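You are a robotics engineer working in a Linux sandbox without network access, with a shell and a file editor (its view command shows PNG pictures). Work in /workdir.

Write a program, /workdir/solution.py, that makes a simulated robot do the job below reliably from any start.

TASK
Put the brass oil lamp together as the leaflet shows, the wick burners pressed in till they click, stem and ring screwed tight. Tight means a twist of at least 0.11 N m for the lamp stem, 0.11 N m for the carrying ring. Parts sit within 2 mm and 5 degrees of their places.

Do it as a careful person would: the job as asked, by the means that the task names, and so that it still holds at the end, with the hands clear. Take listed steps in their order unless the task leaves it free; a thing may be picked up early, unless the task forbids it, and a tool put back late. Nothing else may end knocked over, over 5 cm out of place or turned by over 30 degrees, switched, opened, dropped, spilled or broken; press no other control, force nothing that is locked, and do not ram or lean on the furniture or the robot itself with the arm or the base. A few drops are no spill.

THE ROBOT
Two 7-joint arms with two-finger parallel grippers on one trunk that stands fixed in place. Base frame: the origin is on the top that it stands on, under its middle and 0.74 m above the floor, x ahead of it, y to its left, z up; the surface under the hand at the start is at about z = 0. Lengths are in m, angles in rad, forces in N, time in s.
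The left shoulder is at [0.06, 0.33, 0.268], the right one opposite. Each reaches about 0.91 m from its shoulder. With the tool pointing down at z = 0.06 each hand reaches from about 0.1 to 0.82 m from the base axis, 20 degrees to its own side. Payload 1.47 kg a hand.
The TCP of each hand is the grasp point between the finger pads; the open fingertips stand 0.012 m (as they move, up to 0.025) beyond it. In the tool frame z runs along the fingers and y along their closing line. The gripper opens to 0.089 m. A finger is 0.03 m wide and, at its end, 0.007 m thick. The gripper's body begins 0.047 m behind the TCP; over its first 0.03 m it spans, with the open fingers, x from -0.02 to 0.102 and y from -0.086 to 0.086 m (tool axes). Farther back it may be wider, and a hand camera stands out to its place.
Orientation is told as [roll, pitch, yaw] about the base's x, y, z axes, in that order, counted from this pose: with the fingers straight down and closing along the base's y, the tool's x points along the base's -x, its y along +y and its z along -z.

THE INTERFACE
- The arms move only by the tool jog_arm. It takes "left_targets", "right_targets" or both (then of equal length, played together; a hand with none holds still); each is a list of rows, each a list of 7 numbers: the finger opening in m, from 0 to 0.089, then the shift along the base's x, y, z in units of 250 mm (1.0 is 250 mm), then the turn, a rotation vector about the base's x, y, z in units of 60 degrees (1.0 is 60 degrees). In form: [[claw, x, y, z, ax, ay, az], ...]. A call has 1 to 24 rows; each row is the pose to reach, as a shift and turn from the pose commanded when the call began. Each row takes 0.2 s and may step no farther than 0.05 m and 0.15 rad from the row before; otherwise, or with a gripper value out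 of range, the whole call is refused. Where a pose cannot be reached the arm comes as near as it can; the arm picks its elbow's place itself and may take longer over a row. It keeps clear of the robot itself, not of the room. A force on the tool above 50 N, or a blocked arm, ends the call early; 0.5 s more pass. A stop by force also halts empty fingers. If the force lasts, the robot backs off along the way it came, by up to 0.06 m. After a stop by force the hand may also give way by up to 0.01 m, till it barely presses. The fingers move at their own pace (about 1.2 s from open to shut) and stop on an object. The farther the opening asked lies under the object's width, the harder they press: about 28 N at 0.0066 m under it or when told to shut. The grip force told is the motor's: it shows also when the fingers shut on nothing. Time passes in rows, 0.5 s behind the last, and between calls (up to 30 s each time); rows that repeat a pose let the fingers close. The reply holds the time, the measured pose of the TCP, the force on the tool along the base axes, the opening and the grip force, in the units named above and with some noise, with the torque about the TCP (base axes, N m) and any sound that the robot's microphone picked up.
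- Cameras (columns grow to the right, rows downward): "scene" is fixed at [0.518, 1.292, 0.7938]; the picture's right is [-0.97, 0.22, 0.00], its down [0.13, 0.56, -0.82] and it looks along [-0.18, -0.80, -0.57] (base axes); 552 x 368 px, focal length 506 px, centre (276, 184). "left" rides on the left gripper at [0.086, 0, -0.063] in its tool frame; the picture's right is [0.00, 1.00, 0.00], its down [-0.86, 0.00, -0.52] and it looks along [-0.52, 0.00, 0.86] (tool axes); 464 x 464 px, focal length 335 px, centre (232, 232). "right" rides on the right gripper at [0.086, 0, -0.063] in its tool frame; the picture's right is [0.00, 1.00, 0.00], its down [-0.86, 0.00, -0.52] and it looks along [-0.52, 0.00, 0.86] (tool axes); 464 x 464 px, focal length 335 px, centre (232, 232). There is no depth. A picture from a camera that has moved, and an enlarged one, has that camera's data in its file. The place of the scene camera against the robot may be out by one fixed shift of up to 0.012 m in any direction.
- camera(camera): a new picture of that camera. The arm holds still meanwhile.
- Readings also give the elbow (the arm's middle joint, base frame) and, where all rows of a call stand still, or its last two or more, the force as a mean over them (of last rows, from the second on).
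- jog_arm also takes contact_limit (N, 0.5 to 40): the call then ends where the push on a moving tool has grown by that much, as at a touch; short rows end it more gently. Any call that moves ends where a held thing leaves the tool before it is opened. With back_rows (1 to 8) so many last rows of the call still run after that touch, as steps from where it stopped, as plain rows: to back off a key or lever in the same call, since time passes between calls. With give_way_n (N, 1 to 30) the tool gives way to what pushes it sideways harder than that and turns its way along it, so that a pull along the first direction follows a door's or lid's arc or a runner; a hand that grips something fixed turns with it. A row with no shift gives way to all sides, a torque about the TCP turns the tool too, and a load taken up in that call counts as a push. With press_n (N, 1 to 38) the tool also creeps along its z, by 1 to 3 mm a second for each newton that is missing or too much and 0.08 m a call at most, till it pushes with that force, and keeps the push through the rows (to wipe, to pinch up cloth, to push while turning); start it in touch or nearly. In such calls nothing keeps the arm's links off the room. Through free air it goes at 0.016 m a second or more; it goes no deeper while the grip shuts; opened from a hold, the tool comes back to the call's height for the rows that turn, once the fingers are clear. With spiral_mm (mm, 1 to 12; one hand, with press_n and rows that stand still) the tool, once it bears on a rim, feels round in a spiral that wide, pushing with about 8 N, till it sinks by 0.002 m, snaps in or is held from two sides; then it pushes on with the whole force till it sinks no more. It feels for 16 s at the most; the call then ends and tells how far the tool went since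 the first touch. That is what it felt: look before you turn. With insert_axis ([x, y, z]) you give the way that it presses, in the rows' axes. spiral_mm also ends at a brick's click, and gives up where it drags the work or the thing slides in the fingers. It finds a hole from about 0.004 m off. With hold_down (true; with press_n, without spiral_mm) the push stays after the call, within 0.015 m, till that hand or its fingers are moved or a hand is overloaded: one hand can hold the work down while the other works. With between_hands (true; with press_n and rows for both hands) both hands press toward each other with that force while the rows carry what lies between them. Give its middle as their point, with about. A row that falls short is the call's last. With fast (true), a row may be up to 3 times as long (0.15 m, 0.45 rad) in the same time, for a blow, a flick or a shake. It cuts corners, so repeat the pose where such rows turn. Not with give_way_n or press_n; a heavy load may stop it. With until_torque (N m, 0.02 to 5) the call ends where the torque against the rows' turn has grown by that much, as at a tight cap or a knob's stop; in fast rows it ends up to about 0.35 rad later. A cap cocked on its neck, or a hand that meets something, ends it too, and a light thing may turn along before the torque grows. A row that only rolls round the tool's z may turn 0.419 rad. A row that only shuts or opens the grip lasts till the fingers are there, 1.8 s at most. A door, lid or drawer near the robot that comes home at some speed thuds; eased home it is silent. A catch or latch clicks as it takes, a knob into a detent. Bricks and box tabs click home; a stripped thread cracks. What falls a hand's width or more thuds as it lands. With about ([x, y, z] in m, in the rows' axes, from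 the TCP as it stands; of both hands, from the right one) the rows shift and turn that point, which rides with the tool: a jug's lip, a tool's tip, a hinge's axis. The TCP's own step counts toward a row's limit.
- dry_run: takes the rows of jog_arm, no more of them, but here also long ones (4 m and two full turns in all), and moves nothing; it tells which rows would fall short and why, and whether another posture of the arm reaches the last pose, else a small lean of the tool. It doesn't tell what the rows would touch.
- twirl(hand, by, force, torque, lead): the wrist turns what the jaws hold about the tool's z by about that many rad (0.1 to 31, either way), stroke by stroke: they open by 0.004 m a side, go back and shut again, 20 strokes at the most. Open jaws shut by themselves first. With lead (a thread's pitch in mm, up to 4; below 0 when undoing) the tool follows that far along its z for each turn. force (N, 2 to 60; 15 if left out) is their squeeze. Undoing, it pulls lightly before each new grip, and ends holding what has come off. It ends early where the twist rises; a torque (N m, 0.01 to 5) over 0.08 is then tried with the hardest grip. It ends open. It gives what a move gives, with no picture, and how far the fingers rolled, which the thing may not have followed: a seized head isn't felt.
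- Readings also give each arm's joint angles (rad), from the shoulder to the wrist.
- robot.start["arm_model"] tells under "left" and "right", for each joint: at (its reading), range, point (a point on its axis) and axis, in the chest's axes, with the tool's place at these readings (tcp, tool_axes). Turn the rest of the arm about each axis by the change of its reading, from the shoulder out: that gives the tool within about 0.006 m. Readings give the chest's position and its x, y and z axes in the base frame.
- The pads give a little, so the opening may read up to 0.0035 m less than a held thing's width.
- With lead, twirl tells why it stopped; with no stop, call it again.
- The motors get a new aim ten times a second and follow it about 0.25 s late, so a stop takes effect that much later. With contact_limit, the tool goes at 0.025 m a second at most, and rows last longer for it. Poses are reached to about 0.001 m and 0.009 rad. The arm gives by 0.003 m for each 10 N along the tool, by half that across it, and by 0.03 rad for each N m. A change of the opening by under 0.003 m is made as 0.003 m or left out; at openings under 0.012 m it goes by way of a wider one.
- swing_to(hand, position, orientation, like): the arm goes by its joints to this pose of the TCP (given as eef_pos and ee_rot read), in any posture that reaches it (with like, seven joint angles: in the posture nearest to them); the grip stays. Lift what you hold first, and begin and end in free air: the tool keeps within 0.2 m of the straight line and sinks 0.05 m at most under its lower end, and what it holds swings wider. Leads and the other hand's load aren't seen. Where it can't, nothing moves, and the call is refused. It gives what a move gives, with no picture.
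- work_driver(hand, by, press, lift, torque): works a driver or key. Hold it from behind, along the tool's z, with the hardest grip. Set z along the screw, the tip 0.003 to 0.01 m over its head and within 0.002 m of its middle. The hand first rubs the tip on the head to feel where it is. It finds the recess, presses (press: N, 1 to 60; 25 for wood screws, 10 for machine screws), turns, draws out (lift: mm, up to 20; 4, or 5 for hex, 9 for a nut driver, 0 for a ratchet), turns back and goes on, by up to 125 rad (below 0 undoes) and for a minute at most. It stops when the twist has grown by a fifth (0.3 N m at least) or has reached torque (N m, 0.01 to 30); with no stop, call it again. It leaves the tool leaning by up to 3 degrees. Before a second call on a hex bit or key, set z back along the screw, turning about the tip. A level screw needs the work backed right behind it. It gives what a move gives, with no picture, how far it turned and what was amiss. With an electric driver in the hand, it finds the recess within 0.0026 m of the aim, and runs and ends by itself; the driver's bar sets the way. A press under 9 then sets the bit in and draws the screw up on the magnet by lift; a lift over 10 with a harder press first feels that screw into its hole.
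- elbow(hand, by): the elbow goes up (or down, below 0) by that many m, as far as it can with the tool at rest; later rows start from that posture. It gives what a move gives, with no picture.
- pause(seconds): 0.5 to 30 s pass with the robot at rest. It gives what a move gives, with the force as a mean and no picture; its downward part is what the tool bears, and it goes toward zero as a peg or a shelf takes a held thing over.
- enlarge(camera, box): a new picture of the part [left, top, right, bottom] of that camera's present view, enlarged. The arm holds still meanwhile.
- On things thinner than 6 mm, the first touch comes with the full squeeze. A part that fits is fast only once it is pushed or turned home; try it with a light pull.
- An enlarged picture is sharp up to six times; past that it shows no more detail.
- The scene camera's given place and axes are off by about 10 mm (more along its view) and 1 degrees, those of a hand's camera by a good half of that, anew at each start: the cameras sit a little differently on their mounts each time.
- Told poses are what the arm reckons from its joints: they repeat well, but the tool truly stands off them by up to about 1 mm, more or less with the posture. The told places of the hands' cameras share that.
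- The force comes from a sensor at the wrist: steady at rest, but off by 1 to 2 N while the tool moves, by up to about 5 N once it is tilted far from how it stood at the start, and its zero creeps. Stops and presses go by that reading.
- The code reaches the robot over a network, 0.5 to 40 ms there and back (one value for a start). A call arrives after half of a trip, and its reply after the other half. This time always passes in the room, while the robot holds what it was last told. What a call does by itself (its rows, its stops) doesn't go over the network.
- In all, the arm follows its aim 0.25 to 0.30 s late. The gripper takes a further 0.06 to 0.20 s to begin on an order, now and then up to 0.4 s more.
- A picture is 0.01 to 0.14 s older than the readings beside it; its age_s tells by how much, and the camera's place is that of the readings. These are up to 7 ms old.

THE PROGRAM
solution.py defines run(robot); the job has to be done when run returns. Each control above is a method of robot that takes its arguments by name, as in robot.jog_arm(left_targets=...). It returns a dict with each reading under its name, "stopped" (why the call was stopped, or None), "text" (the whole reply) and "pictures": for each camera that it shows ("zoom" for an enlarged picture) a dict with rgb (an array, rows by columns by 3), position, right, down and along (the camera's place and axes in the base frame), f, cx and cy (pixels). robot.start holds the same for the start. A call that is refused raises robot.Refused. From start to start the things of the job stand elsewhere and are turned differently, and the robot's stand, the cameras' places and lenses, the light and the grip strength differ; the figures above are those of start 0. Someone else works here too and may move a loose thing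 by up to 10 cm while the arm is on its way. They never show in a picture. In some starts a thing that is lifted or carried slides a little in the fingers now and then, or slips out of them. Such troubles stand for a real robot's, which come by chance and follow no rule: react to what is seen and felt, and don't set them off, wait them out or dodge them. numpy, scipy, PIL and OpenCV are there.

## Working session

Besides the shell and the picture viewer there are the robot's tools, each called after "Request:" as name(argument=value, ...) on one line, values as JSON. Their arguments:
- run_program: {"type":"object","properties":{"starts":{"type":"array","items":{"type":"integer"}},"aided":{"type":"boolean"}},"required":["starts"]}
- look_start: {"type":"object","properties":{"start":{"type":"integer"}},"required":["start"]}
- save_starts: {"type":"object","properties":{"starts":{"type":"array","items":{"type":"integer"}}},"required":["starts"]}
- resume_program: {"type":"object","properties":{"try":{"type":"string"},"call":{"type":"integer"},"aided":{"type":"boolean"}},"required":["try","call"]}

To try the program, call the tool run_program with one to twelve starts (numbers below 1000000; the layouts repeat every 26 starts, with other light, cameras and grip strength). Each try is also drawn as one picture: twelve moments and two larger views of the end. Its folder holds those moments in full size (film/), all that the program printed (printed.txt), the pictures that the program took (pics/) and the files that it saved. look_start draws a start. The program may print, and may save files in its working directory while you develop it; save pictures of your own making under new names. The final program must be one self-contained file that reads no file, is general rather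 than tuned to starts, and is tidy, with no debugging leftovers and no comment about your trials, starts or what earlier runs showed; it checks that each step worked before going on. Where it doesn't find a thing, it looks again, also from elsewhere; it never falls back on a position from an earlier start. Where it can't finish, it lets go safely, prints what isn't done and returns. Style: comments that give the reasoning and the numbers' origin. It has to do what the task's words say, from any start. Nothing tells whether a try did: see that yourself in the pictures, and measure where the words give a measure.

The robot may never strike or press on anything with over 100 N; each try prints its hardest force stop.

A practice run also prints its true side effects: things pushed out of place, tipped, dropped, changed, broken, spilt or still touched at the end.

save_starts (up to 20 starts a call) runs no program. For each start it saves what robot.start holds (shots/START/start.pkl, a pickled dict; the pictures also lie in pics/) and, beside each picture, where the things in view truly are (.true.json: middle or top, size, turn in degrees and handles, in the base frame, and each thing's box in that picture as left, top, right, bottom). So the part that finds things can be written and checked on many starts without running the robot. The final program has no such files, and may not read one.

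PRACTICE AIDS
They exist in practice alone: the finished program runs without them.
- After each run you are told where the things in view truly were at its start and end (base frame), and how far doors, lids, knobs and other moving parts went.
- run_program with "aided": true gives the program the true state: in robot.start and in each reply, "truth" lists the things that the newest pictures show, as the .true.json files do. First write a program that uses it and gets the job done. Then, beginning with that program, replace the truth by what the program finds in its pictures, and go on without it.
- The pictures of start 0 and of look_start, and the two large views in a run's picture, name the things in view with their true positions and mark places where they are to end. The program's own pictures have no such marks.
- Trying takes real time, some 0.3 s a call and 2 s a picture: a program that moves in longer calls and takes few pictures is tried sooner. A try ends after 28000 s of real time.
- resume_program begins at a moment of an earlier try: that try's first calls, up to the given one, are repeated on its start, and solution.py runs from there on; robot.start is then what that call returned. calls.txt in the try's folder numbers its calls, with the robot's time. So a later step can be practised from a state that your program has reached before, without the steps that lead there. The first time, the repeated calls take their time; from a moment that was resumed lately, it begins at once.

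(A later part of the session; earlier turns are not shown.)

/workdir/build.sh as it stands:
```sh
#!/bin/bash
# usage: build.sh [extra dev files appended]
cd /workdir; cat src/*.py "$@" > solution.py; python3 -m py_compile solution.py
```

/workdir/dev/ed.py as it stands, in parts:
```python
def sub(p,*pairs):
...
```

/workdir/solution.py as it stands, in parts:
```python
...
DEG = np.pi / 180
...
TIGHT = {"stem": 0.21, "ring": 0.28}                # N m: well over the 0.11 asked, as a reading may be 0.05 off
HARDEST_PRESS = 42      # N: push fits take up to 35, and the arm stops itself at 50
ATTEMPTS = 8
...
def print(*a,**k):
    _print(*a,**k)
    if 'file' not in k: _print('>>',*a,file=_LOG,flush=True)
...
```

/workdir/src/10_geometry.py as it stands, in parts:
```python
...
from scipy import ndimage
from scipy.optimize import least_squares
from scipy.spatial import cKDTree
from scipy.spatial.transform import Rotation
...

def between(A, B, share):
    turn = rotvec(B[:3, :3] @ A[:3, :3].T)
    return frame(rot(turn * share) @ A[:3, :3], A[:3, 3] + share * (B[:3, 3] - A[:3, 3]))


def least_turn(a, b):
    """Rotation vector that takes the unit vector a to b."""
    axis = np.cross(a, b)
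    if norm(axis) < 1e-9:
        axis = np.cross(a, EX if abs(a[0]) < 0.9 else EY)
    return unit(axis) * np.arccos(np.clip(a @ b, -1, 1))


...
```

```bash
cd /workdir && cat src/50_motion.py src/75_looking.py
```

```text
# ---------------------------------------------------------------- moving an arm

OPEN = 0.089
TRAVEL_GAP = 0.015
LOW_PARTS = 0.05        # hands travel above this height, in case a part has been moved under their way

Load = namedtuple("Load", "name grip width")       # a part in the hand; grip is its pose in the tool frame


class NoWay(Trouble):
    """No route was found, or a move was refused; the arm stands in free air."""


class Arm:
    def __init__(self, robot, hand, readings, world):
        self.robot, self.hand, self.readings, self.world = robot, hand, readings, world
        self.kin = Kinematics(robot.start["arm_model"][hand], np.array(robot.start["chest position"]))
        self.other = None
        self.asked = OPEN              # the opening last asked for
        self.load = None
        self.clicks = 0                # heard during this arm's moves
        self.at_work = False           # it stands at the lamp, and must not be sent away
        self.parkings = []             # postures out of the other arm's way
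        first = robot.start["pictures"][hand]
        self.camera = inv(self.pose) @ frame(np.c_[first["right"], first["down"], first["along"]], first["position"])
        self.f, self.size = first["f"], len(first["rgb"])
        self.mount = np.zeros(6)       # correction of the camera's told place and axes
        self.white = np.ones(3, np.float32)      # gains that take out the camera's colour cast

    # -- readings

    def call(self, control, **arguments):
        try:
            reply = getattr(self.robot, control)(**arguments)
        except self.robot.Refused as why:
            raise NoWay(f"the {self.hand} arm refused {control}: {why}") from None
        self.readings.update(reply)
        self.clicks += any(word in str(reply.get("heard")) for word in ("click", "snap"))
        return reply

    def reading(self, name):
        return np.array(self.readings[f"{self.hand}_{name}"])

    @property
    def q(self):
        return self.reading("joint angles")

    @property
    def pose(self):
        R = Rotation.from_euler("xyz", self.reading("ee_rot")).as_matrix() @ tool_axes(0)
        return frame(R, self.reading("eef_pos"))

    @property
    def width(self):
        return float(self.reading("grip_width"))

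    def force(self):
        self.call("pause", seconds=0.5)
        return self.reading("mean force")

    def twist(self, point):
        """The torque on the tool about the vertical through a point."""
        force = self.force()
        return (self.reading("moment") + np.cross(self.pose[:3, 3] - point, force))[2]

    # -- clearance

    def tool_balls(self, opening=None):
        balls = hand_balls(self.width if opening is None else opening)
        if self.load:
            points = apply(self.load.grip, thinned(KIT[self.load.name].sparse, 0.016))
            balls = np.vstack([balls, np.c_[points, np.full(len(points), 0.012)]])
        return balls

    def body(self, q=None):
        """All the balls of this arm in one posture."""
        links = self.kin.links(self.q if q is None else q)
        tool = self.tool_balls()
        return np.vstack([np.c_[self.kin.balls(links)[0], ARM_BALLS[:, 4]],
                          np.c_[apply(links[0, 7] @ self.kin.tool, tool[:, :3]), tool[:, 3]]])

    def clearance(self, q, working=False, opening=None, planning=False):
        """Least gap of each posture to anything.  A working gripper's gap to things on the table
        is left to hand_gap.  In planning, the other arm is taken to make way if it can."""
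        links = self.kin.links(q)
        arm, radii, link = self.kin.balls(links), ARM_BALLS[:, 4], ARM_BALLS[:, 0]
        T, balls = links[:, 7] @ self.kin.tool, self.tool_balls(opening)
        tool = np.einsum("nij,bj->nbi", T[:, :3, :3], balls[:, :3]) + T[:, None, :3, 3]

        def from_link(first):
            return np.concatenate([arm[:, link >= first], tool], 1), np.r_[radii[link >= first], balls[:, 3]]

        others = self.other.parkings if planning and self.other.can_make_way else [self.other.q]
        gaps = [ball_gaps(*from_link(2), POST), np.max([ball_gaps(*from_link(2), self.other.body(o)) for o in others], 0)]
        if working:
            gaps.append(self.world.distance(arm[:, link >= 1], radii[link >= 1]))
            gaps.append((self.world.wall[1] - tool @ self.world.wall[0] - balls[:, 3]).min(1))
        else:
            gaps.append(self.world.distance(*from_link(1)))
            gaps.append((tool[..., 2] - balls[:, 3]).min(1) - LOW_PARTS)
        for first, inner in ((5, link <= 2), (7, (link == 3) | (link == 4))):
            centres, sizes = from_link(first)
            apart = norm(centres[:, :, None] - arm[:, None, inner]) - sizes[:, None] - radii[inner]
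            gaps.append(apart.min((1, 2)) + 0.008)      # the balls are about that much too large
        return np.min(gaps, 0)

    # -- travel by the joints

    def route(self, goal):
        """Postures to pass on a clear way to the goal: two trees grown toward each other."""
        start = self.q
        ends = self.clearance(np.array([start, goal]))

        def clear(a, b):
            q = np.linspace(a, b, int(np.abs(b - a).max() / 0.04) + 2)
            # An end that stands close to something may be left and reached, with a growing gap.
            need = np.minimum(*(g - 0.003 + 0.03 * norm(q - e) for g, e in zip(ends, (start, goal))))
            need = np.minimum(need, TRAVEL_GAP)
            return all((self.clearance(q[s]) >= need[s]).all() for s in (slice(1, None, 6), slice(None)))

        if clear(start, goal):
            return [goal]
        rng = np.random.default_rng(0)
        trees = [[[start]], [[goal]]]
        for n in range(500):
            middle = start + rng.random() * (goal - start) + [0, -0.2, 0, -0.2, 0, 0, 0]    # biased upward
            sample = np.clip(middle + rng.normal(0, min(0.2 + n / 100, 1.1), 7), self.kin.low + 0.1, self.kin.high - 0.1)
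            if self.clearance(sample)[0] < 2 * TRAVEL_GAP or self.kin.strain(sample[None])[0] > 1.2:
                continue
            joined = []
            for tree in trees:
                for path in sorted(tree, key=lambda p: norm(p[-1] - sample) + len(p))[:3]:
                    if clear(path[-1], sample):
                        tree.append(path + [sample])
                        joined.append(path)
                        break
            if len(joined) == 2:
                return joined[0][1:] + [sample] + joined[1][::-1]
        raise NoWay(f"no clear way for the {self.hand} arm")

    def swing(self, goal, depth=0):
        """One straight stretch in joint space, cut up where swing_to would not take it whole."""
        start = self.q
        way = self.kin.tool_pose(np.linspace(start, goal, 15))
        p = way[:, :3, 3]
        if depth > 2 or (norm(p - np.linspace(p[0], p[-1], 15)).max() < 0.15 and p[:, 2].min() > p[[0, -1], 2].min() - 0.03):
            angles = Rotation.from_matrix(way[-1, :3, :3] @ tool_axes(0)).as_euler("xyz")
            try:
                reply = self.call("swing_to", hand=self.hand, position=p[-1].tolist(),
                                  orientation=angles.tolist(), like=goal.tolist())
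            except NoWay:
                if depth > 1:
                    raise
            else:
                if reply["stopped"]:
                    raise Trouble(f"the {self.hand} arm was stopped: {reply['stopped']}")
                return
        self.swing((start + goal) / 2, depth + 1)
        self.swing(goal, depth + 1)

    def go(self, goal):
        if np.abs(goal - self.q).max() > 0.01:
            for q in self.route(goal):
                self.swing(q)

    def choose_parkings(self):
        """Drawn in and turned to its own side as far as the wall allows.  The shoulder bulges over
        things that lie near the base, so there is one posture for each way that it may point."""
        side = np.sign(self.kin.shoulder[1])
        choices = grid(np.radians([125, 90, 55, 10, -30]), np.radians([0, 90, 180, 270]))
        q, owner = self.kin.postures([frame(tool_axes(side * out + yaw), self.kin.shoulder + 0.26 * level(side * out) + 0.14 * EZ)
                                      for out, yaw in choices], self.q)
        room, strain = self.clearance(q), self.kin.strain(q)
        costs = strain + np.maximum(0, 0.05 - room) / 0.01 + np.abs(choices[owner, 0] - 1.4) + 0.1 * np.abs(q[:, 6])
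        for i in np.argsort(costs):
            if room[i] > 0.025 and strain[i] < 1 and all(abs(wrap(q[i, 0] - p[0])) > 0.9 for p in self.parkings):
                self.parkings.append(q[i])

    @property
    def can_make_way(self):
        return bool(self.parkings) and not self.load and not self.at_work

    def parking_for(self, balls):
        """The nearest parking posture that leaves these balls of the other arm ample room."""
        return max(self.parkings, key=lambda q: min(self.gap_to(balls, q), 0.08) - 0.003 * norm(q - self.q))

    def gap_to(self, balls, q=None):
        return ball_gaps(balls[None, :, :3], balls[:, 3], self.body(q))[0]

    def sweep(self, postures):
        return np.vstack([self.body(q) for q in postures])

    def make_room(self, postures):
        """Has the other arm leave, if it is in the way of any of these postures."""
        needed = self.sweep(postures)
        if self.other.can_make_way and self.other.gap_to(needed) < 0.04:
            self.other.go(self.other.parking_for(needed))

    def travel(self, postures):
        """Goes to the last of the postures, once there is room for all of them."""
        self.make_room(postures)
        try:
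            self.go(postures[-1])
        except NoWay:
            if not self.other.can_make_way:
                raise
            self.other.go(self.other.parking_for(self.sweep(postures)))
            self.go(postures[-1])

    def postures_along(self, poses):
        return self.follow(self.q[None], [T[None] for T in poses])[0][0]

    def follow(self, q, poses):
        """The postures that the tool's straight way through the poses leads to from each of q."""
        steps, good = [q], np.ones(len(q), bool)
        for goals in poses:
            q, arrived = self.kin.solve(goals, q, 8)
            good &= arrived & (np.abs(q - steps[-1]).max(1) < 1.0)
            steps.append(q)
        return np.stack(steps, 1), good

    def best_postures(self, ways, opening):
        """For each way (equally long lists of tool poses): its cost, and its postures; the cost is
        infinite where the arm cannot go that way."""
        ways = np.array(ways)
        costs, best = np.full(len(ways), np.inf), np.zeros(ways.shape[:2] + (7,))
        q, owner = self.kin.postures(ways[:, 0], self.q)
        if len(q):
            q, good = self.follow(q, ways[owner, 1:].swapaxes(0, 1))
            flat = q.reshape(-1, 7)
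            room = self.clearance(flat, True, opening, planning=True).reshape(len(q), -1).min(1)
            strain = self.kin.strain(flat).reshape(len(q), -1).max(1)
            cost = strain ** 2 + (np.maximum(0, 0.045 - room) / 0.03) ** 2 + 0.03 * norm(q[:, -1] - self.q)
            for i in np.flatnonzero(good & (room > 0.012) & (strain < 1.15)):
                if cost[i] < costs[owner[i]]:
                    costs[owner[i]], best[owner[i]] = cost[i], q[i]
        return costs, best

    # -- straight moves of the tool

    def jog(self, shift=(0, 0, 0), turn=(0, 0, 0), step=0.02, turn_step=0.12, rest=0, **options):
        """Shift and turn from the present aim, in even rows; rest adds rows that stand still."""
        shift, turn = np.array(shift, float), np.array(turn, float)
        count = max(1, int(np.ceil(max(norm(shift) / step, norm(turn) / turn_step))))
        done = 0
        while True:
            n = min(count - done, 24 - rest)
            shares = np.r_[1:n + 1, [n] * rest] / count
            rows = [[self.asked, *(s * shift / 0.25).tolist(), *(s * turn / (60 * DEG)).tolist()] for s in shares]
            reply = self.call("jog_arm", **{f"{self.hand}_targets": rows}, **options)
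            done += n
            if reply["stopped"] or done == count:
                return reply

    def move(self, goal, **options):
        """Straight to a pose in free air."""
        for _ in range(2):
            here = self.pose
            reply = self.jog(goal[:3, 3] - here[:3, 3], rotvec(goal[:3, :3] @ here[:3, :3].T), **options)
            if reply["stopped"]:
                raise Trouble(f"the {self.hand} arm was stopped: {reply['stopped']}")
            distance, angle = gap(self.pose, goal)
            if distance < 2.5 * MM and angle < 1.2 * DEG:
                return
        raise Trouble(f"the {self.hand} arm fell short by {distance / MM:.0f} mm")

    def zero_in(self, goal):
        """Nearer than move gets it.  A joint that reverses jumps by up to a millimetre, so the
        sideways error is taken out by halves."""
        self.move(goal, contact_limit=4)
        for _ in range(4):
            error = (goal - self.pose)[:3, 3] * (1, 1, 0)
            if norm(error) > 0.35 * MM:
                self.jog(error / 2)

    def lower(self, height, limit, step=5 * MM):
        """Straight down to a height, or till the push has grown by limit; gives the way that is left."""
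        self.jog((height - self.pose[2, 3]) * EZ, step=step, contact_limit=limit)
        return self.pose[2, 3] - height

    def grip(self, opening):
        self.asked = float(np.clip(opening, 0, OPEN))
        self.jog(rest=1)

    @property
    def holding(self):
        """The pads give by up to 3.5 mm."""
        return bool(self.load) and self.width > self.load.width - min(7 * MM, 0.7 * self.load.width)

    def withdraw(self):
        """Straight out from among things, till the arm is free to swing: upward with a load,
        else along the fingers or upward, whichever leaves more room."""
        self.at_work = False
        here, boxes = self.pose, hand_boxes(self.width)
        points = self.world.points(apply(here, 0.015 * EZ))
        lengths = np.arange(0, 0.23, 0.01)
        best = (-np.inf, None)
        for way in [EZ] if self.load else [-here[:3, 2], unit(EZ - here[:3, 2]), EZ]:
            q = self.postures_along([shifted(here, way * d) for d in lengths[1:]])
            room = self.clearance(q)
            possible = np.minimum.accumulate((self.clearance(q, True) > min(0.004, room[0])) & (self.kin.slack(q) > 0.02))
            merit = np.where(possible, np.minimum(room, 0.022), -1) - 0.01 * lengths
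            length = lengths[merit.argmax()]
            tightest = min(hand_gap(shifted(here, way * d), boxes, points) for d in np.arange(0.004, length + 0.005, 0.004))
            best = max(best, (merit.max() + 10 * min(tightest, 3 * MM), way * length), key=lambda b: b[0])
        if norm(best[1]):
            self.jog(best[1], step=0.012)

# ---------------------------------------------------------------- taking pictures

CAMERA_AT = np.array([0.086, 0, -0.063])       # in the tool frame
CAMERA_SLANT = np.arctan2(0.52, 0.86)


def snap(arm, points=None, margin=0.012):
    """A picture with the hand's camera, enlarged to the given points if there are any."""
    if points is not None:
        points = (thinned(points, 0.006)[:, None] + margin * np.vstack([np.eye(3), -np.eye(3)])).reshape(-1, 3)
        local = apply(inv(arm.pose @ arm.camera @ frame(rot(arm.mount[3:]), arm.mount[:3])), points)
        uv = np.clip(arm.size / 2 + arm.f * local[:, :2] / np.maximum(local[:, 2:], 0.02), 0, arm.size)
        half = np.clip(0.5 * np.ptp(uv, axis=0).max() + 6, arm.size / 11, arm.size / 2)
        centre = np.clip((uv.min(0) + uv.max(0)) / 2, half, arm.size - half)
        box = np.r_[centre - half, centre + half].round().clip(0, arm.size)
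        data = arm.call("enlarge", camera=arm.hand, box=box.tolist())["pictures"]["zoom"]
    else:
        data = arm.call("camera", camera=arm.hand)["pictures"][arm.hand]
    picture = Picture(data, arm)
    hide_leaflet(picture, arm.world)
    return picture


def viewing_pose(point, yaw, slant, distance):
    """The tool pose that shows the point a little above the picture's middle, clear of the fingers;
    slant is the angle of the line of sight from straight down."""
    R = tool_axes(yaw, CAMERA_SLANT - slant - 8 * DEG)
    eye = point - distance * (np.sin(slant) * level(yaw) - np.cos(slant) * EZ)
    return frame(R, eye - R @ CAMERA_AT)


def visible_share(eye, points, balls, tool, boxes):
    """How many of the points neither the balls nor a gripper hide from the eye."""
    rays, centres = points - eye, balls[:, :3] - eye
    along = np.clip(centres @ unit(rays).T, 0, norm(rays))
    misses = (centres ** 2).sum(1)[:, None] - 2 * along * (centres @ unit(rays).T) + along ** 2
    seen = (misses > balls[:, 3:] ** 2).all(0)
    for box in boxes:
        seen &= box_entry(box, apply(inv(tool), eye), rays @ tool[:3, :3]) > 1
    return seen.mean()


def parallax(earlier, ray):
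    """What a line of sight adds to an earlier one.  After a side view of upright things, only going
    round them helps."""
    return norm(np.cross(earlier, ray) * (earlier[2] ** 2, earlier[2] ** 2, 1))


def viewing_postures(arm, subjects, distance, slants, earlier):
    """(cost, arm, posture) for seeing all the clouds of points, from another side than the earlier
    pictures did."""
    points = np.vstack(subjects)
    middle = (points.min(0) + points.max(0)) / 2
    poses = [viewing_pose(middle, yaw * DEG, slant * DEG, distance + more)
             for yaw in range(0, 360, 24) for slant in slants for more in (0, 0.1)]
    costs, q = arm.best_postures([[T] for T in poses], arm.width)
    options = list(zip(poses, costs + 0.6, q[:, 0]))
    # Staying put will do if all is in the picture, above the fingers, from a fitting height.
    view = arm.pose @ arm.camera
    x, y, depth = apply(inv(view), points).T
    slant = np.arccos(unit(view[:3, 3] - middle)[2]) / DEG
    if (np.abs(x) < 0.55 * depth).all() and (np.abs(y + 0.23 * depth) < 0.33 * depth).all() \
            and min(slants) - 12 < slant < max(slants) + 12:
        options.append((arm.pose, 0, arm.q))
    other, things = arm.other, arm.world.tree().data
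    things = things[(norm(things - middle) < 0.4) & (cKDTree(points).query(things, distance_upper_bound=0.02)[0] > 0.008)]
    fixed = np.vstack([POST, other.body()[:len(ARM_BALLS)], np.c_[things, np.full(len(things), 0.005)]])
    gripper = other.pose, hand_boxes(other.width)
    ranked = []
    for T, cost, posture in options:
        if np.isfinite(cost) and arm.clearance(posture, planning=True)[0] > 0.025:
            eye = apply(T, CAMERA_AT)
            balls = np.vstack([fixed, arm.body(posture)[:len(ARM_BALLS)]])
            seen = min(visible_share(eye, s[::len(s) // 40 + 1], balls, *gripper) for s in subjects)
            apart = min([parallax(unit(p.camera[:3, 3] - middle), unit(eye - middle)) for p in earlier] + [0.8])
            in_the_way = arm.clearance(posture)[0] < 0.025
            if seen > 0.25:
                ranked.append((cost + 5 * (1 - seen) + 6 * (0.8 - apart) + 6 * (apart < 0.15) + 5 * norm(eye - middle)
                               + 0.15 * norm(posture - arm.q) + 0.5 * in_the_way, arm, posture))
    return ranked


def look(arms, subjects, slants, earlier=(), margin=0.012):
    """One of the arms goes to where it sees the subjects best, and takes a picture of them."""
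    points = np.vstack(subjects)
    distance = 0.17 + 0.55 * min(np.ptp(points, axis=0).max() + 2 * margin, 0.3)
    ranked = sorted((r for arm in arms for r in viewing_postures(arm, subjects, distance, slants, earlier)),
                    key=lambda r: r[0])
    for _, arm, posture in ranked[:3]:
        try:
            arm.travel([posture])
        except NoWay:
            continue
        return snap(arm, points, margin)
    raise NoWay("there is no place to look from")
```

```bash
cd /workdir && cat src/80_grips.py src/85_scout.py; cat dev/log.py dev/full.py dev/ed.py lg.sh lq.sh
```

```text
# ---------------------------------------------------------------- choosing a grip

# Places on the pads, in the tool's x and z, where the middle of the held stretch may come to lie.
PAD_X, PAD_Z = np.arange(-15, 15.1, 1.5)[:, None] * MM, np.arange(-3, 29, 1.0) * MM
AMPLE, SCANT = 4.5 * MM, 1.3 * MM       # gaps: no worry, and just over the arm's error
PLAY = 14 * MM                          # how much wider than the part the fingers come down
LET_GO = 7 * MM                         # and how much they open to let go
HOVER = 0.07

Plan = namedtuple("Plan", "cost arm grip width goal postures")


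def careful_boxes(opening, shut_to=None):
    """Far from the pads, an error of a degree or two counts: the gripper's body is taken 4 mm larger."""
    boxes = hand_boxes(opening, shut_to)
    boxes[8:] += np.array([[-4], [4]]) * MM
    return boxes


def table_gaps(R, centre, boxes):
    """The gripper's height over the table, for each place of the centre on the pads."""
    return centre[2] + (boxes * R[2]).min(1).sum(1).min() - PAD_X * R[2, 0] - PAD_Z * R[2, 2]


def point_gaps(local, boxes):
    """Likewise its gap to points, which are given from the centre along the tool's axes."""
    squares = np.full((PAD_X.size, PAD_Z.size), AMPLE ** 2, np.float32)
    least, most = np.array([PAD_X.min(), 0, PAD_Z.min()]) - AMPLE, np.array([PAD_X.max(), 0, PAD_Z.max()]) + AMPLE
    for low, high in boxes:
        near = local[(local[:, 1] > low[1] - AMPLE) & (local[:, 1] < high[1] + AMPLE)]
        near = near[((near > low - most) & (near < high - least)).all(1)]
        if len(near):
            dx, dy, dz = (np.maximum(0, np.maximum(low[i] - v, v - high[i])).astype(np.float32) ** 2
                          for i, v in enumerate(near[:, i, None, None] + by for i, by in enumerate((PAD_X, 0, PAD_Z))))
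            squares = np.minimum(squares, (dx + dy + dz).min(0))
    return np.sqrt(squares)


def gap_cost(gaps):
    return np.where(gaps < SCANT, np.inf, (np.maximum(0, AMPLE - gaps) / (3 * MM)) ** 3)


def hold_cost(axis, length, width):
    """A long line of contact, well inside the pads' edges, keeps the part from pivoting."""
    t = np.linspace(-length / 2, length / 2, 21)[:, None, None]
    inside = np.minimum(0.015 - np.abs(PAD_X + t * axis[0]), fingertip(width) - PAD_Z - t * axis[2])
    line = ramp(inside, 0.5 * MM, 3.5 * MM).mean(0) * length
    off_centre = (PAD_X ** 2 + (PAD_Z - 0.008) ** 2) / 0.04 ** 2
    return np.where(line < 1.5 * MM, np.inf, 7 * MM / np.maximum(line, MM) + off_centre)


def tilt_cost(R):
    """Upright tools reach best, and feel forces best."""
    return 0.3 * (np.arccos(np.clip(-R[2, 2], -1, 1)) / (45 * DEG)) ** 2 + 2 * R[2, 1] ** 2


def grip_choices(world, name, pose, goals):
    """(cost, part's pose in the tool frame, width, goal) for every grip with which the gripper has
    room both where the part lies and at a goal."""
    shape, choices = KIT[name], []
    for hold in shape.holds:
        centre, width = hold.centre, hold.width
        own = graded(shape.cloud, centre) - centre
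        taking, leaving = careful_boxes(width + PLAY, width), careful_boxes(width + LET_GO, width)
        surroundings, at_goal = {}, {}

        def room_cost(T, R, boxes):
            place, R = apply(T, centre), T[:3, :3] @ R
            gaps = table_gaps(R, place, boxes)
            if R[2, 2] > 0.1 or abs(R[2, 1]) > 0.72 or gaps.max() < SCANT:
                return np.inf
            key = tuple(place.round(4))
            if key not in surroundings:
                surroundings[key] = world.points(place, [name]) - place
            return gap_cost(np.minimum(gaps, point_gaps(surroundings[key] @ R, boxes))) + tilt_cost(R)

        for pitch, around in grid(np.arange(-180, 180, 7.5), hold.sides) * DEG:
            R = hold.axes @ tool_axes(around, pitch)
            if min(goal[2, :3] @ R[:, 2] for goal in goals) > 0.1:
                continue
            cost = room_cost(pose, R, taking)
            if np.isinf(cost).all():
                continue
            local = own @ R
            beside = local[np.abs(local[:, 1]) > width / 2 + 0.5 * MM]       # the rest lies between the pads
            cost = cost + hold_cost(hold.axes[:, 2] @ R, hold.length, width) + gap_cost(np.minimum(
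                point_gaps(beside, taking[[0, 1, 2, 4, 5, 6]]), point_gaps(local, taking[[3, *range(7, 13)]])))
            for goal in goals if np.isfinite(cost).any() else []:
                key = tuple(np.r_[(goal[:3, :3] @ R).ravel(), apply(goal, centre)].round(3))
                if key not in at_goal:
                    at_goal[key] = room_cost(goal, R, leaving)
                total = cost + at_goal[key]
                i, k = np.unravel_index(total.argmin(), total.shape)
                if np.isfinite(total[i, k]):
                    choices.append((total[i, k], frame(R.T, (PAD_X[i, 0], 0, PAD_Z[k]) - R.T @ centre), width, goal))
    return sorted(choices, key=lambda c: c[0])


def upward(tool, by):
    """The way straight up from a pose, which is the way down to it too."""
    return [shifted(tool, h * EZ) for h in np.linspace(0, by, 3)]


def way_is_free(world, tool, by, boxes, without):
    points = world.points(apply(tool, 0.015 * EZ), without)
    return all(hand_gap(shifted(tool, h * EZ), boxes, points) > 0.6 * MM for h in np.arange(0, by, 0.006))


def plan_transfer(arms, world, name, pose, goals, rise):
    """The cheapest way for one hand to take the part and lower it by rise to one of the goals, or None."""
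    choices, known, best = grip_choices(world, name, pose, goals), {}, None

    def reaching(arm, tools, by, opening):
        """Costs and postures, worked out once for tool poses within a centimetre or so of each other."""
        keys = [(arm, by, *T[:3, :3].round(2).ravel(), *(T[:3, 3] / 0.015).round()) for T in tools]
        new = {key: T for key, T in zip(keys, tools) if key not in known}
        if new:
            known.update(zip(new, zip(*arm.best_postures([upward(T, by) for T in new.values()], opening))))
        return [known[key] for key in keys]

    for first in range(0, len(choices), 300):
        batch = choices[first:first + 300]
        if best and best.cost < batch[0][0] + 0.7:
            break
        opening, plans = max(c[2] for c in batch) + PLAY, []
        for arm in arms:
            takes = reaching(arm, [pose @ inv(c[1]) for c in batch], HOVER, opening)
            takes = [(c, take) for c, take in zip(batch, takes) if np.isfinite(take[0])]
            puts = reaching(arm, [c[3] @ inv(c[1]) for c, _ in takes], rise, opening)
            plans += [Plan(c[0] + take[0] + put[0], arm, *c[1:], take[1]) for (c, take), put in zip(takes, puts)]
        for plan in sorted(plans, key=lambda p: p.cost)[:40]:
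            if plan.cost >= (best.cost if best else np.inf):
                break
            boxes = hand_boxes(plan.width + PLAY, plan.width)
            if way_is_free(world, pose @ inv(plan.grip), HOVER, boxes, [name]):
                best = plan
    return best


def best_way(arms, world, tools, by, opening, without, shut_to=None, stroke=()):
    """Of several tool poses, the one that an arm best comes straight down to, and from which it can
    make the motions of the stroke: (arm, index, postures)."""
    boxes, points = careful_boxes(opening, shut_to), world.points(apply(tools[0], 0.015 * EZ), without)
    paths = [[motion @ T for motion in stroke[::-1]] + upward(T, by) for T in tools]
    gaps = [min(hand_gap(T, boxes, points) for T in path[:-2]) for path in paths]
    room = [gap_cost(max(g, SCANT)) + tilt_cost(T) + 100 * (g <= 0) for g, T in zip(gaps, tools)]
    ways = []
    for arm in arms:
        costs, postures = arm.best_postures(paths, opening)
        ways += [(cost + room[i], arm, i, postures[i]) for i, cost in enumerate(costs) if np.isfinite(cost)]
    for _, arm, i, postures in sorted(ways, key=lambda w: w[0]):
        if way_is_free(world, tools[i], by, hand_boxes(opening, shut_to), without):
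            return arm, i, postures
    raise NoWay("no hand gets there")


def free_spots(world, name, shoulders):
    """A few places on the table with room all round, handy for both arms."""
    spots = grid(np.arange(0.2, 0.6, 0.02), np.arange(-0.4, 0.6, 0.02), [0])
    spots = spots[on_plan(cv2.erode(world.top, np.ones((35, 35))), spots) > 0]
    things = np.vstack([world.furniture] + [apply(T, KIT[n].sparse) for n, T in world.poses.items() if n != name])
    room = cKDTree(things[:, :2]).query(spots[:, :2])[0]
    merit = np.minimum(room, 0.14) - 0.3 * sum(np.maximum(0, np.abs(norm((spots - s)[:, :2]) - 0.45) - 0.1) for s in shoulders)
    chosen = []
    for i in np.argsort(-merit):
        if room[i] > min(KIT[name].reach, 0.065) + 0.015 and all(norm(spots[i] - s) > 0.1 for s in chosen):
            chosen.append(spots[i])
    return chosen[:4]


# ---------------------------------------------------------------- knowing where things are

YAWS = np.arange(0, 360, 15) * DEG


def look_round(arm):
    """Five pictures all round, by turning the wrist alone."""
    q, pictures = arm.q, []
    for q[6] in np.linspace(2.5, -2.5, 5) * (1 if q[6] > 0 else -1):
        arm.swing(q)
        pictures.append(snap(arm))
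    return pictures


def spun(T, yaws):
    return [T @ frame(rot(EZ * yaw)) for yaw in yaws]


class Scout:
    """Keeps the world's poses true, by sending the hands' cameras to look."""

    def __init__(self, world, arms):
        self.world, self.arms = world, arms
        self.built = ["foot"]          # what the lamp consists of so far
        self.last_seen = {}            # where to begin the search for a part that is missing

    @property
    def free_arms(self):
        return [arm for arm in self.arms if not arm.load]

    def survey(self):
        """Pictures from well above the tallest thing, then a first map and the cameras' true mounts."""
        world = self.world
        for arm in self.arms:
            arm.jog((0.42 - arm.pose[2, 3]) * EZ, step=0.03)
        pictures = [p for arm in self.arms for p in look_round(arm)]
        with suppress(Trouble):
            find_leaflet(pictures, world)
        for arm in sorted(self.arms, key=lambda a: a.pose[1, 3] * a.kin.shoulder[1]):
            station = (0.27, 0.48 * arm.kin.shoulder[1], 0.33)      # between the bases, where the arms hid the table
            costs, q = arm.best_postures([[frame(tool_axes(yaw), station)] for yaw in (0, 3)], OPEN)
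            arm.go(q[costs.argmin(), 0])
        pictures += [p for arm in self.arms for p in look_round(arm)]
        for arm in self.arms:
            balance_colours(pictures, arm)
        find_leaflet(pictures, world)
        for picture in pictures:
            hide_leaflet(picture, world)
        find_table_top(pictures, world, [arm.kin.shoulder for arm in self.arms])
        calibrate_on_foot(pictures, world)
        find_boards(pictures, world)
        doubtful = []
        for name in list(KIT)[1:]:
            guesses = [T for score, T in likely_poses(name, pictures, world)[:3] if score > 0]
            fit = best_fit(KIT[name], guesses, pictures, world.pieces()) if guesses else None
            if fit and fit.quality > 0.4:
                world.poses[name] = fit.pose
            if not fit or fit.quality < CREDIBLE:
                doubtful.append(name)
        for arm in self.arms:
            arm.choose_parkings()
        self.calibrate(pictures)
        for name in doubtful:
            with suppress(Trouble):        # it is sought again when its turn comes
                self.locate(name)

    def calibrate(self, pictures):
        """Close views of the foot's rim from four sides fix each mount to about half a millimetre."""
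        foot, close = self.world.poses["foot"], []
        for arm in self.arms:
            own = []
            for slants in ((8,), (35,), (45, 55), (25,)):
                with suppress(NoWay):
                    own.append(look([arm], [apply(foot, FOOT.sparse)], slants, own[-2:]))
            close += own
        fit = refine([Fit(FOOT.pieces, foot, ON_TABLE)], pictures + close, calibrate=True)
        self.world.poses["foot"] = fit.pose
        if np.mean([fit.qualities.get(p, 0) > 0.5 for p in close]) < 0.8 and pictures:
            self.locate_lamp()
            self.calibrate([])

    def examine(self, name, guess):
        """Close pictures from two or three sides; tells whether the part is there."""
        shape, pictures = KIT[name], []
        colours = {colour for colour, _ in shape.pieces} - {"pale", "steel"}
        for slants in ((35, 50) if shape is STEM else (8, 22), (40, 52), (25, 45)):
            points = apply(guess, shape.sparse)
            pictures.append(look(self.free_arms, [points], slants, pictures, margin=0.016))
            if sum(pictures[-1].shows(colour, points).mean() for colour in colours) < 0.05:
                return False
            if len(pictures) > 1:
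                fit = recognise(name, guess, pictures, self.world)
                if fit.quality > CREDIBLE and sum(q > 0.55 for q in fit.qualities.values()) > 1:
                    self.world.poses[name] = fit.pose
                    return True
                guess = fit.pose if fit.quality > 0.4 else guess
        return False

    def locate(self, name):
        """Measures a loose part where it was; if it is gone, searches the table from there outward."""
        world, shape = self.world, KIT[name]
        if name in world.poses:
            self.last_seen[name] = apply(world.poses[name], shape.middle)
            if self.examine(name, world.poses[name]):
                return
            del world.poses[name]
        last = self.last_seen.get(name, 0.2 * EX) * (1, 1, 0)
        centres = grid(np.arange(0.05, 0.8, 0.22), np.arange(-0.6, 0.85, 0.24), [0])
        pictures, tried = [], []
        for centre in [last] + sorted(centres, key=lambda c: norm(c - last)):
            patch = centre + grid(*[np.linspace(-0.12, 0.12, 9)] * 2, [0.02])
            patch = patch[on_plan(world.top, patch) > 0]
            if len(patch) < 10:
                continue
            with suppress(NoWay):
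                for _ in range(2):
                    pictures.append(look(self.free_arms, [patch], (10, 28), pictures[-1:]))
                for score, T in likely_poses(name, pictures, world)[:9]:
                    spot = apply(T, shape.middle)
                    if score > 0.03 and all(norm(spot - s) > 0.03 for s in tried):
                        tried.append(spot)
                        if self.examine(name, T):
                            return
        raise Trouble(f"the {shape.name} was not found")

    def shift_lamp(self, by):
        for name in self.built:
            self.world.poses[name] = shifted(self.world.poses[name], by * (1, 1, 0))

    def locate_lamp(self):
        before = self.world.poses["foot"]
        try:
            self.locate("foot")
            by = self.world.poses["foot"][:3, 3] - before[:3, 3]
        finally:
            self.world.poses["foot"] = before
        self.shift_lamp(by)

    def measure(self, arm, name, guesses, stiffness, target, point):
        """Fits a part and the piece of the lamp that it goes on (at point) to the same pictures: one by the
        working arm as it stands and more by the other.  The arms' errors then cancel between the two,
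        and both poses come out as the working arm reckons them.  Gives the part's pose."""
        world, shape, base = self.world, KIT[name], self.world.poses[target]
        seat = apply(base, KIT[target].sparse)
        subjects = [apply(guesses[0], shape.sparse), seat[norm(seat - point) < (0.05 if target == "stem" else 0.085)]]
        if target == "stem":
            subjects[1] = subjects[1][subjects[1][:, 2] > max(apply(world.poses[n], KIT[n].corners)[:, 2].max()
                                                              for n in self.built if n != "stem") - 0.025]
        rest = world.pieces([name, target])
        pictures = [snap(arm, np.vstack(subjects), 0.008) if arm else look(self.arms, subjects, (45, 60, 75))]
        telling = pictures
        for slants in ((55, 70), (45, 60, 75), (35, 55, 80)):
            pictures.append(look([arm.other] if arm else self.arms, subjects, slants, telling))
            lamp = first_good(KIT[target], spun(base, [0, *YAWS[1:8]] if target == "font" else [0]), pictures,
                              freedom((20, 20, 1.5), (1, 1, 20) if target == "font" else 0.05),
                              rest + placed(shape.pieces, guesses[0]))
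            part = first_good(shape, guesses, pictures, stiffness, rest + placed(lamp.pieces, lamp.pose))
            lamp.others, lamp.pivot = rest + placed(shape.pieces, part.pose), apply(inv(lamp.pose), point)
            part.pivot = np.zeros(3)
            refine([part, lamp], pictures, (4, 3, 2, 2, 1.4, 1, 0.7, 0.5), anchor=arm and pictures[0])
            if min(part.quality, lamp.quality) > 0.6 and part.spread < 0.13 * MM * len(pictures):
                by = apply(lamp.pose, lamp.pivot * EZ) - apply(base, lamp.pivot * EZ)
                self.shift_lamp(by)
                if target == "font":
                    world.poses[target] = shifted(lamp.pose, -by * EZ)
                return shifted(part.pose, -by * EZ)
            telling = pictures if pictures[0] in lamp.qualities else pictures[1:]
        if lamp.quality < 0.6:
            raise LampLost("the lamp is not where it was")
        raise Misplaced(f"the {shape.name} is not as expected")


class LampLost(Trouble):
    """The pictures do not show the lamp at its place."""


class Misplaced(Trouble):
    """They show the lamp, but not the part as it should be."""


def first_good(shape, guesses, pictures, stiffness, others):
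    """The fit from the first guess that leads to a plain match, else the best."""
    fits = []
    for T in guesses:
        fits.append(refine([Fit(shape.pieces, T, stiffness, others)], pictures))
        if fits[-1].quality > SURE:
            break
    return max(fits, key=lambda fit: fit.quality)


# ---- dev logging
import time as _t
np.set_printoptions(precision=4,suppress=True,linewidth=200)
_LOG=open('log.txt','w');_N=[0];_T0=_t.time()
def dbg(*a):
    print(*a,file=_LOG,flush=True)
_print=print
def print(*a,**k):
    _print(*a,**k)
    if 'file' not in k: _print('>>',*a,file=_LOG,flush=True)
_call=Arm.call
_STD=('mean force','clock','eef_pos','ee_rot','ft_force','moment','grip_width','finger_force','joint angles','elbow','chest ','joints allow')
def _lcall(self,control,**a):
    _N[0]+=1
    s={k:(v if not k.endswith('targets') else f"{len(v)}x w{v[-1][0]:.3f} {np.round(np.array(v[-1][1:4])*250,1)} {np.round(np.array(v[-1][4:])*60,1)}") for k,v in a.items() if k not in('like','position','orientation','hand','box','camera')}
    try: r=_call(self,control,**a)
    except Exception as e:
        dbg(_N[0],self.hand[0],control,'REFUSED',e,np.array(a.get('like',0)),self.q);_N[0]-=1;raise
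    ex=[l for l in r['text'].split('\n') if not any(k in l.split(':')[0] for k in _STD)]
    ex=[l.replace('the force on the tool changed by as much as was asked','CONTACT').replace('; the commanded pose is now the measured one','') for l in ex]
    if control in('camera','enlarge'): dbg(f"#{_N[0]} {self.hand[0]} {control}");return r
    dq=f" dq{np.abs(self.q-a['like']).max():.2f}" if 'like' in a else ''
    dbg(f"#{_N[0]} t{self.readings['clock']:.0f}/{_t.time()-_T0:.0f} {self.hand[0]} {control}",*[v if k.endswith('targets') else f"{k}={np.round(v,3)}" for k,v in s.items()],'->',np.round(self.reading('eef_pos')*1000,1),'F',self.reading('ft_force'),'M',self.reading('moment'),f"w{self.width*1000:.1f}/{self.reading('finger_force'):.0f}N{dq}",*ex)
    return r
Arm.call=_lcall
def truth(robot,name=None):
    out={}
    for c in('scene','left','right'):
        _N[0]+=1
        for t in robot.camera(camera=c).get('truth',[]): out[t['name'],tuple(t['centre'])]=t
    o=[t for t in out.values() if name is None or t['name'] in name]
    dbg('TRUTH',[(t['name'],t['centre'],t['yaw'],t['tilt']) for t in o])
    return o
import pickle as _pk
_pinit=Picture.__init__;RAW=[]
def _lpinit(self,data,arm):
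    _pinit(self,data,arm)
    self.raw=dict(rgb=np.array(data['rgb'],np.uint8),f=self.f,centre=self.centre,told=self.told,hand=arm.hand,tool=arm.pose,opening=arm.width,q=arm.q,n=_N[0],opose=arm.other.pose,owidth=arm.other.width,mount=arm.mount,white=arm.white,
                  robot_balls=np.vstack([POST,arm.body()[:len(ARM_BALLS)],arm.other.body()]),truth=arm.readings.get('truth'))
    RAW.append(self.raw)
Picture.__init__=_lpinit
import sys as _sys,traceback as _tb
def _wrap(owner,name,show):
    f=getattr(owner,name) if owner else globals()[name]
    def g(*a,**k):
        t0=_t.process_time();r=f(*a,**k);dbg('  ::',name,show(r,*a),f'[{_t.process_time()-t0:.0f}s]');return r
    if owner: setattr(owner,name,g)
    else: globals()[name]=g
def _ps(T): return f"{np.round(T[:3,3]*1e3,1)} lean{lean(T)/DEG:.1f} yaw{heading(T[:3,0])/DEG:.1f}"
def _fs(f): return f"q{f.quality:.2f} {np.round(list(f.qualities.values()),2)} {_ps(f.pose)}"
def _plan(p,arms,w,n,T,*a):
    if not p: return n+' NONE'
    A=T@inv(p.grip);G=p.goal@inv(p.grip);h=[x for x in KIT[n].holds if x.width==p.width][0]
    return f"{n} c{p.cost:.1f} {p.arm.hand[0]} w{p.width*1e3:.0f} pitch {np.arcsin(A[2,0])/DEG:.0f}>{np.arcsin(G[2,0].clip(-1,1))/DEG:.0f} roll {np.arcsin(A[2,1])/DEG:.0f} {np.round(apply(p.grip,h.centre)[::2]*1e3)}"
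_wrap(None,'plan_transfer',_plan)
_wrap(None,'recognise',lambda f,n,*a:n+' '+_fs(f))
FITS=[]
def _fg(f,sh,g,pics,*a):
    FITS.append(dict(name=sh.name,pose=f.pose,guess=g[0],others=f.others,stiffness=f.stiffness,pics=[p.raw['n'] for p in pics]));return f'F{len(FITS)-1} '+sh.name+' '+_fs(f)+f' moved {np.round(f.moved[:3]*1e3,1)} {np.round(f.moved[3:]/DEG,1)}'
_wrap(None,'first_good',_fg)
_wrap(Scout,'measure',lambda T,s,*a:_ps(T)+' lamp '+_ps(s.world.poses[a[4]]))
_wrap(Job,'inspect',lambda h,*a:f'{h*1e3:.1f} mm high')
def checkpoint(job,label):
    w=dict(job.world.__dict__,_tree=(None,None))
    _pk.dump(dict(world=w,scout={k:v for k,v in job.scout.__dict__.items() if k not in('world','arms')},job={k:v for k,v in job.__dict__.items() if k not in('world','arms','scout','built')},arms=[{k:(tuple(v) if k=='load' and v else v) for k,v in a.__dict__.items() if k in('asked','at_work','load','parkings','mount','white','camera','f','size')} for a in job.arms],start={k:v for k,v in _START[0].items()},n=_N[0]),open(f'state_{_N[0]}.pkl','wb'))
    dbg('CHECKPOINT',label,_N[0])
_START=[None]
def restore(robot,path):
    import types
    s=_pk.load(open('/workdir/runs/'+path,'rb'));_START[0]=s['start']
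    job=Job(types.SimpleNamespace(start=s['start']));job.world.__dict__.update(s['world']);job.scout.__dict__.update(s['scout']);job.built=job.scout.built;job.__dict__.update(s['job'])
    for a,d in zip(job.arms,s['arms']):
        a.__dict__.update(d);a.robot=robot;a.load=a.load and Load(*a.load);a.readings.update(robot.start)
    _N[0]=s['n'];return job
def guarded(f):
    def run(robot):
        _START[0]=dict(robot.start)
        try: f(robot)
        except Exception: dbg(_tb.format_exc());_print('FAILED',_tb.format_exc()[-200:])
        finally: _pk.dump(RAW,open('raw.pkl','wb'));_pk.dump(FITS,open('fits.pkl','wb'))
    return run
_mount=Job.mount
def _lmount(self,name,step):
    checkpoint(self,'before '+name);_mount(self,name,step)
Job.mount=_lmount
_fh=Job.free_hands
def _lfh(self):
    _fh(self);checkpoint(self,'freed')
Job.free_hands=_lfh
run=guarded(run)
def sub(p,*pairs):
    import glob
    p=glob.glob('/workdir/src/'+p+'*')[0] if p.isdigit() else p
    s=open(p).read()
    for a,b in zip(pairs[::2],pairs[1::2]):
        if isinstance(a,tuple):
            i=s.index(a[0]);j=s.index(a[1],i) if a[1] else len(s);s=s[:i]+b+s[j:];continue
        assert s.count(a)==1,(p,a,s.count(a))
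        s=s.replace(a,b)
    open(p,'w').write(s)
#!/bin/bash
# lg.sh RUN [from] [to]: compact log
cd /workdir; grep -v "swing_to\|enlarge\| camera$\|pause" runs/$1/log.txt | sed -e 's/ jog_arm//; s/contact_limit/cl/; s/\[ \+/[/g; s/ \+/ /g; s/ \]/]/g; s/\[-\?0\. -\?0\. -\?0\.\]/0/g; s/\/[0-9]* \([lr]\) / \1 /; s/stopped in row \([0-9]*\) ([a-z]* hand): the force on the tool changed.*/STOP\1/; s/:: first_good//' | cut -c1-210 | sed -n "${2:-1},${3:-\$}p"
#!/bin/bash
# quiet log: only eventful lines
cd /workdir; ./lg.sh $1 | sed 's/; the commanded.*//; s/about=[^]]*\]//; s/stopped in row [0-9]* ([a-z]* hand): //' | grep -v "F \[-\?[0-3]\.[0-9]\? -\?[0-3]\.[0-9]\? -\?[0-3]\.[0-9]\?\] .*N$" | grep -v "^ File\|\^\|^  F[0-9]" | cut -c1-${W:-180}
```

```bash
cd /workdir && python3 - <<'E'
exec(open('dev/ed.py').read())
sub('90','HARDEST_PRESS = 42','LAST_TURN = 48 * DEG    # the twist builds up over 30 degrees, and the pads may slip by 15 before they bite\nHARDEST_PRESS = 42')
E
./build.sh; python3 -m pyflakes solution.py 2>&1 | head; cat > dev/undef.py <<'E'
import ast,builtins,sys,symtable
src=open('/workdir/solution.py').read()
top=symtable.symtable(src,'s','exec')
defined={s.get_name() for s in top.get_symbols() if s.is_assigned() or s.is_imported() or s.is_namespace()}
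used=set()
def walk(t):
    for s in t.get_symbols():
        if s.is_global() and s.is_referenced():
            used.add(s.get_name())
            if s.get_name() not in defined and not hasattr(builtins,s.get_name()): print('UNDEFINED',s.get_name(),'in',t.get_name())
        if t.get_type()=='function' and s.is_local() and not s.is_referenced() and not s.get_name().startswith(('_','.')) and not any(s.get_name() in c.get_identifiers() for c in t.get_children()): print('unused local',s.get_name(),'in',t.get_name())
    for c in t.get_children(): walk(c)
walk(top)
print('unused globals',defined-used)
tree=ast.parse(src)
attrs={n.attr for n in ast.walk(tree) if isinstance(n,ast.Attribute) and isinstance(n.ctx,ast.Load)}
print('unused methods',[f.name for c in ast.walk(tree) if isinstance(c,ast.ClassDef) for f in c.body if isinstance(f,ast.FunctionDef) and f.name not in attrs and f.name!='__init__'])
print('unused attrs',{n.attr for n in ast.walk(tree) if isinstance(n,ast.Attribute) and isinstance(n.ctx,ast.Store)}-attrs)
E
python3 dev/undef.py; ./lq.sh 022_start32 | tail -50
```

```text
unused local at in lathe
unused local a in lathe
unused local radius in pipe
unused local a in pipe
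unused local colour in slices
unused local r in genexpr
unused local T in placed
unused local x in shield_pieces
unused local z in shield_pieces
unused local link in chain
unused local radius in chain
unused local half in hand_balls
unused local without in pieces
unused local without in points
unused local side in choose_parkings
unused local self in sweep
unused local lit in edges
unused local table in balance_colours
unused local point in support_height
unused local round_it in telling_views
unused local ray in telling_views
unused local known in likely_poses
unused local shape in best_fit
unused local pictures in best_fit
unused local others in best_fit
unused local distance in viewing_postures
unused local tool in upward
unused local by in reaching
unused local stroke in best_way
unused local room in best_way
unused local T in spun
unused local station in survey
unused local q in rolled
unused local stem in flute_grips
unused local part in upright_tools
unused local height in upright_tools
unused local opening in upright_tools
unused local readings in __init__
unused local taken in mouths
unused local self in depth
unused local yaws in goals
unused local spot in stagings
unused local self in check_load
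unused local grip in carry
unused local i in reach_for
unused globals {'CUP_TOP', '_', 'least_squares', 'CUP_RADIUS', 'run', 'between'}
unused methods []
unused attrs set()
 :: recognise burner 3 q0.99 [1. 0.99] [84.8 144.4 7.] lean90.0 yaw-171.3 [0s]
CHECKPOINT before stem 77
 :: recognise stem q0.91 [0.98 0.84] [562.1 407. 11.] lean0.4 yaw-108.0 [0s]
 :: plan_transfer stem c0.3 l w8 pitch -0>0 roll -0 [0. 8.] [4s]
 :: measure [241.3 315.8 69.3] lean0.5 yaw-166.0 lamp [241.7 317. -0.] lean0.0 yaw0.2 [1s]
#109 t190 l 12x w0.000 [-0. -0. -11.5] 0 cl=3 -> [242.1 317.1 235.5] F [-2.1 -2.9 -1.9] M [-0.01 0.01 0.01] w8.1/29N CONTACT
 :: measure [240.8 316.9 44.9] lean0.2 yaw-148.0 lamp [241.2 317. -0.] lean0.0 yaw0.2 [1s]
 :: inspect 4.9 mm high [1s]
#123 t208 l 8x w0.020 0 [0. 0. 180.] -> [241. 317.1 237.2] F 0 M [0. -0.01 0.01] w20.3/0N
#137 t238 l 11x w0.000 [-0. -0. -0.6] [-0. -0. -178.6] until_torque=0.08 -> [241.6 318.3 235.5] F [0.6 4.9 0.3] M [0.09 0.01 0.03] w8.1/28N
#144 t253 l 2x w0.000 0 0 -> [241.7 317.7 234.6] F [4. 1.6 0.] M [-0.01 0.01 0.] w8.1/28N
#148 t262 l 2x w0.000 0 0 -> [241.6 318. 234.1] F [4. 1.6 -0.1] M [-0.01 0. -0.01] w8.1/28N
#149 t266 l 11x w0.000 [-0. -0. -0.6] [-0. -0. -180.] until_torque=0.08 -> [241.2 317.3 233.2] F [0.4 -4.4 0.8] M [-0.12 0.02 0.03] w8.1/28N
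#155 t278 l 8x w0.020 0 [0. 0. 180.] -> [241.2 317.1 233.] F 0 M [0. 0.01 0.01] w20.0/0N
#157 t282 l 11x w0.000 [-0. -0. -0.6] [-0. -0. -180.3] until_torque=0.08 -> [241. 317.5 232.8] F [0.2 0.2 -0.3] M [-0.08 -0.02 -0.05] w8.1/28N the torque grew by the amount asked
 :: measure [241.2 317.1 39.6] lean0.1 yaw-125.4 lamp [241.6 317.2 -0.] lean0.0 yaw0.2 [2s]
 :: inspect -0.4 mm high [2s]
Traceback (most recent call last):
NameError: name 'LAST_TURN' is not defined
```

```bash
cd /workdir && python3 - <<'E'
exec(open('dev/ed.py').read())
sub('10','from scipy.optimize import least_squares\n','',('def between(','def least_turn'),'')
sub('dev/undef.py',"        if t.get_type()=='function' and","        if 0 and t.get_type()=='function' and")
E
./build.sh dev/log.py dev/full.py
```

```text
(no output)
```

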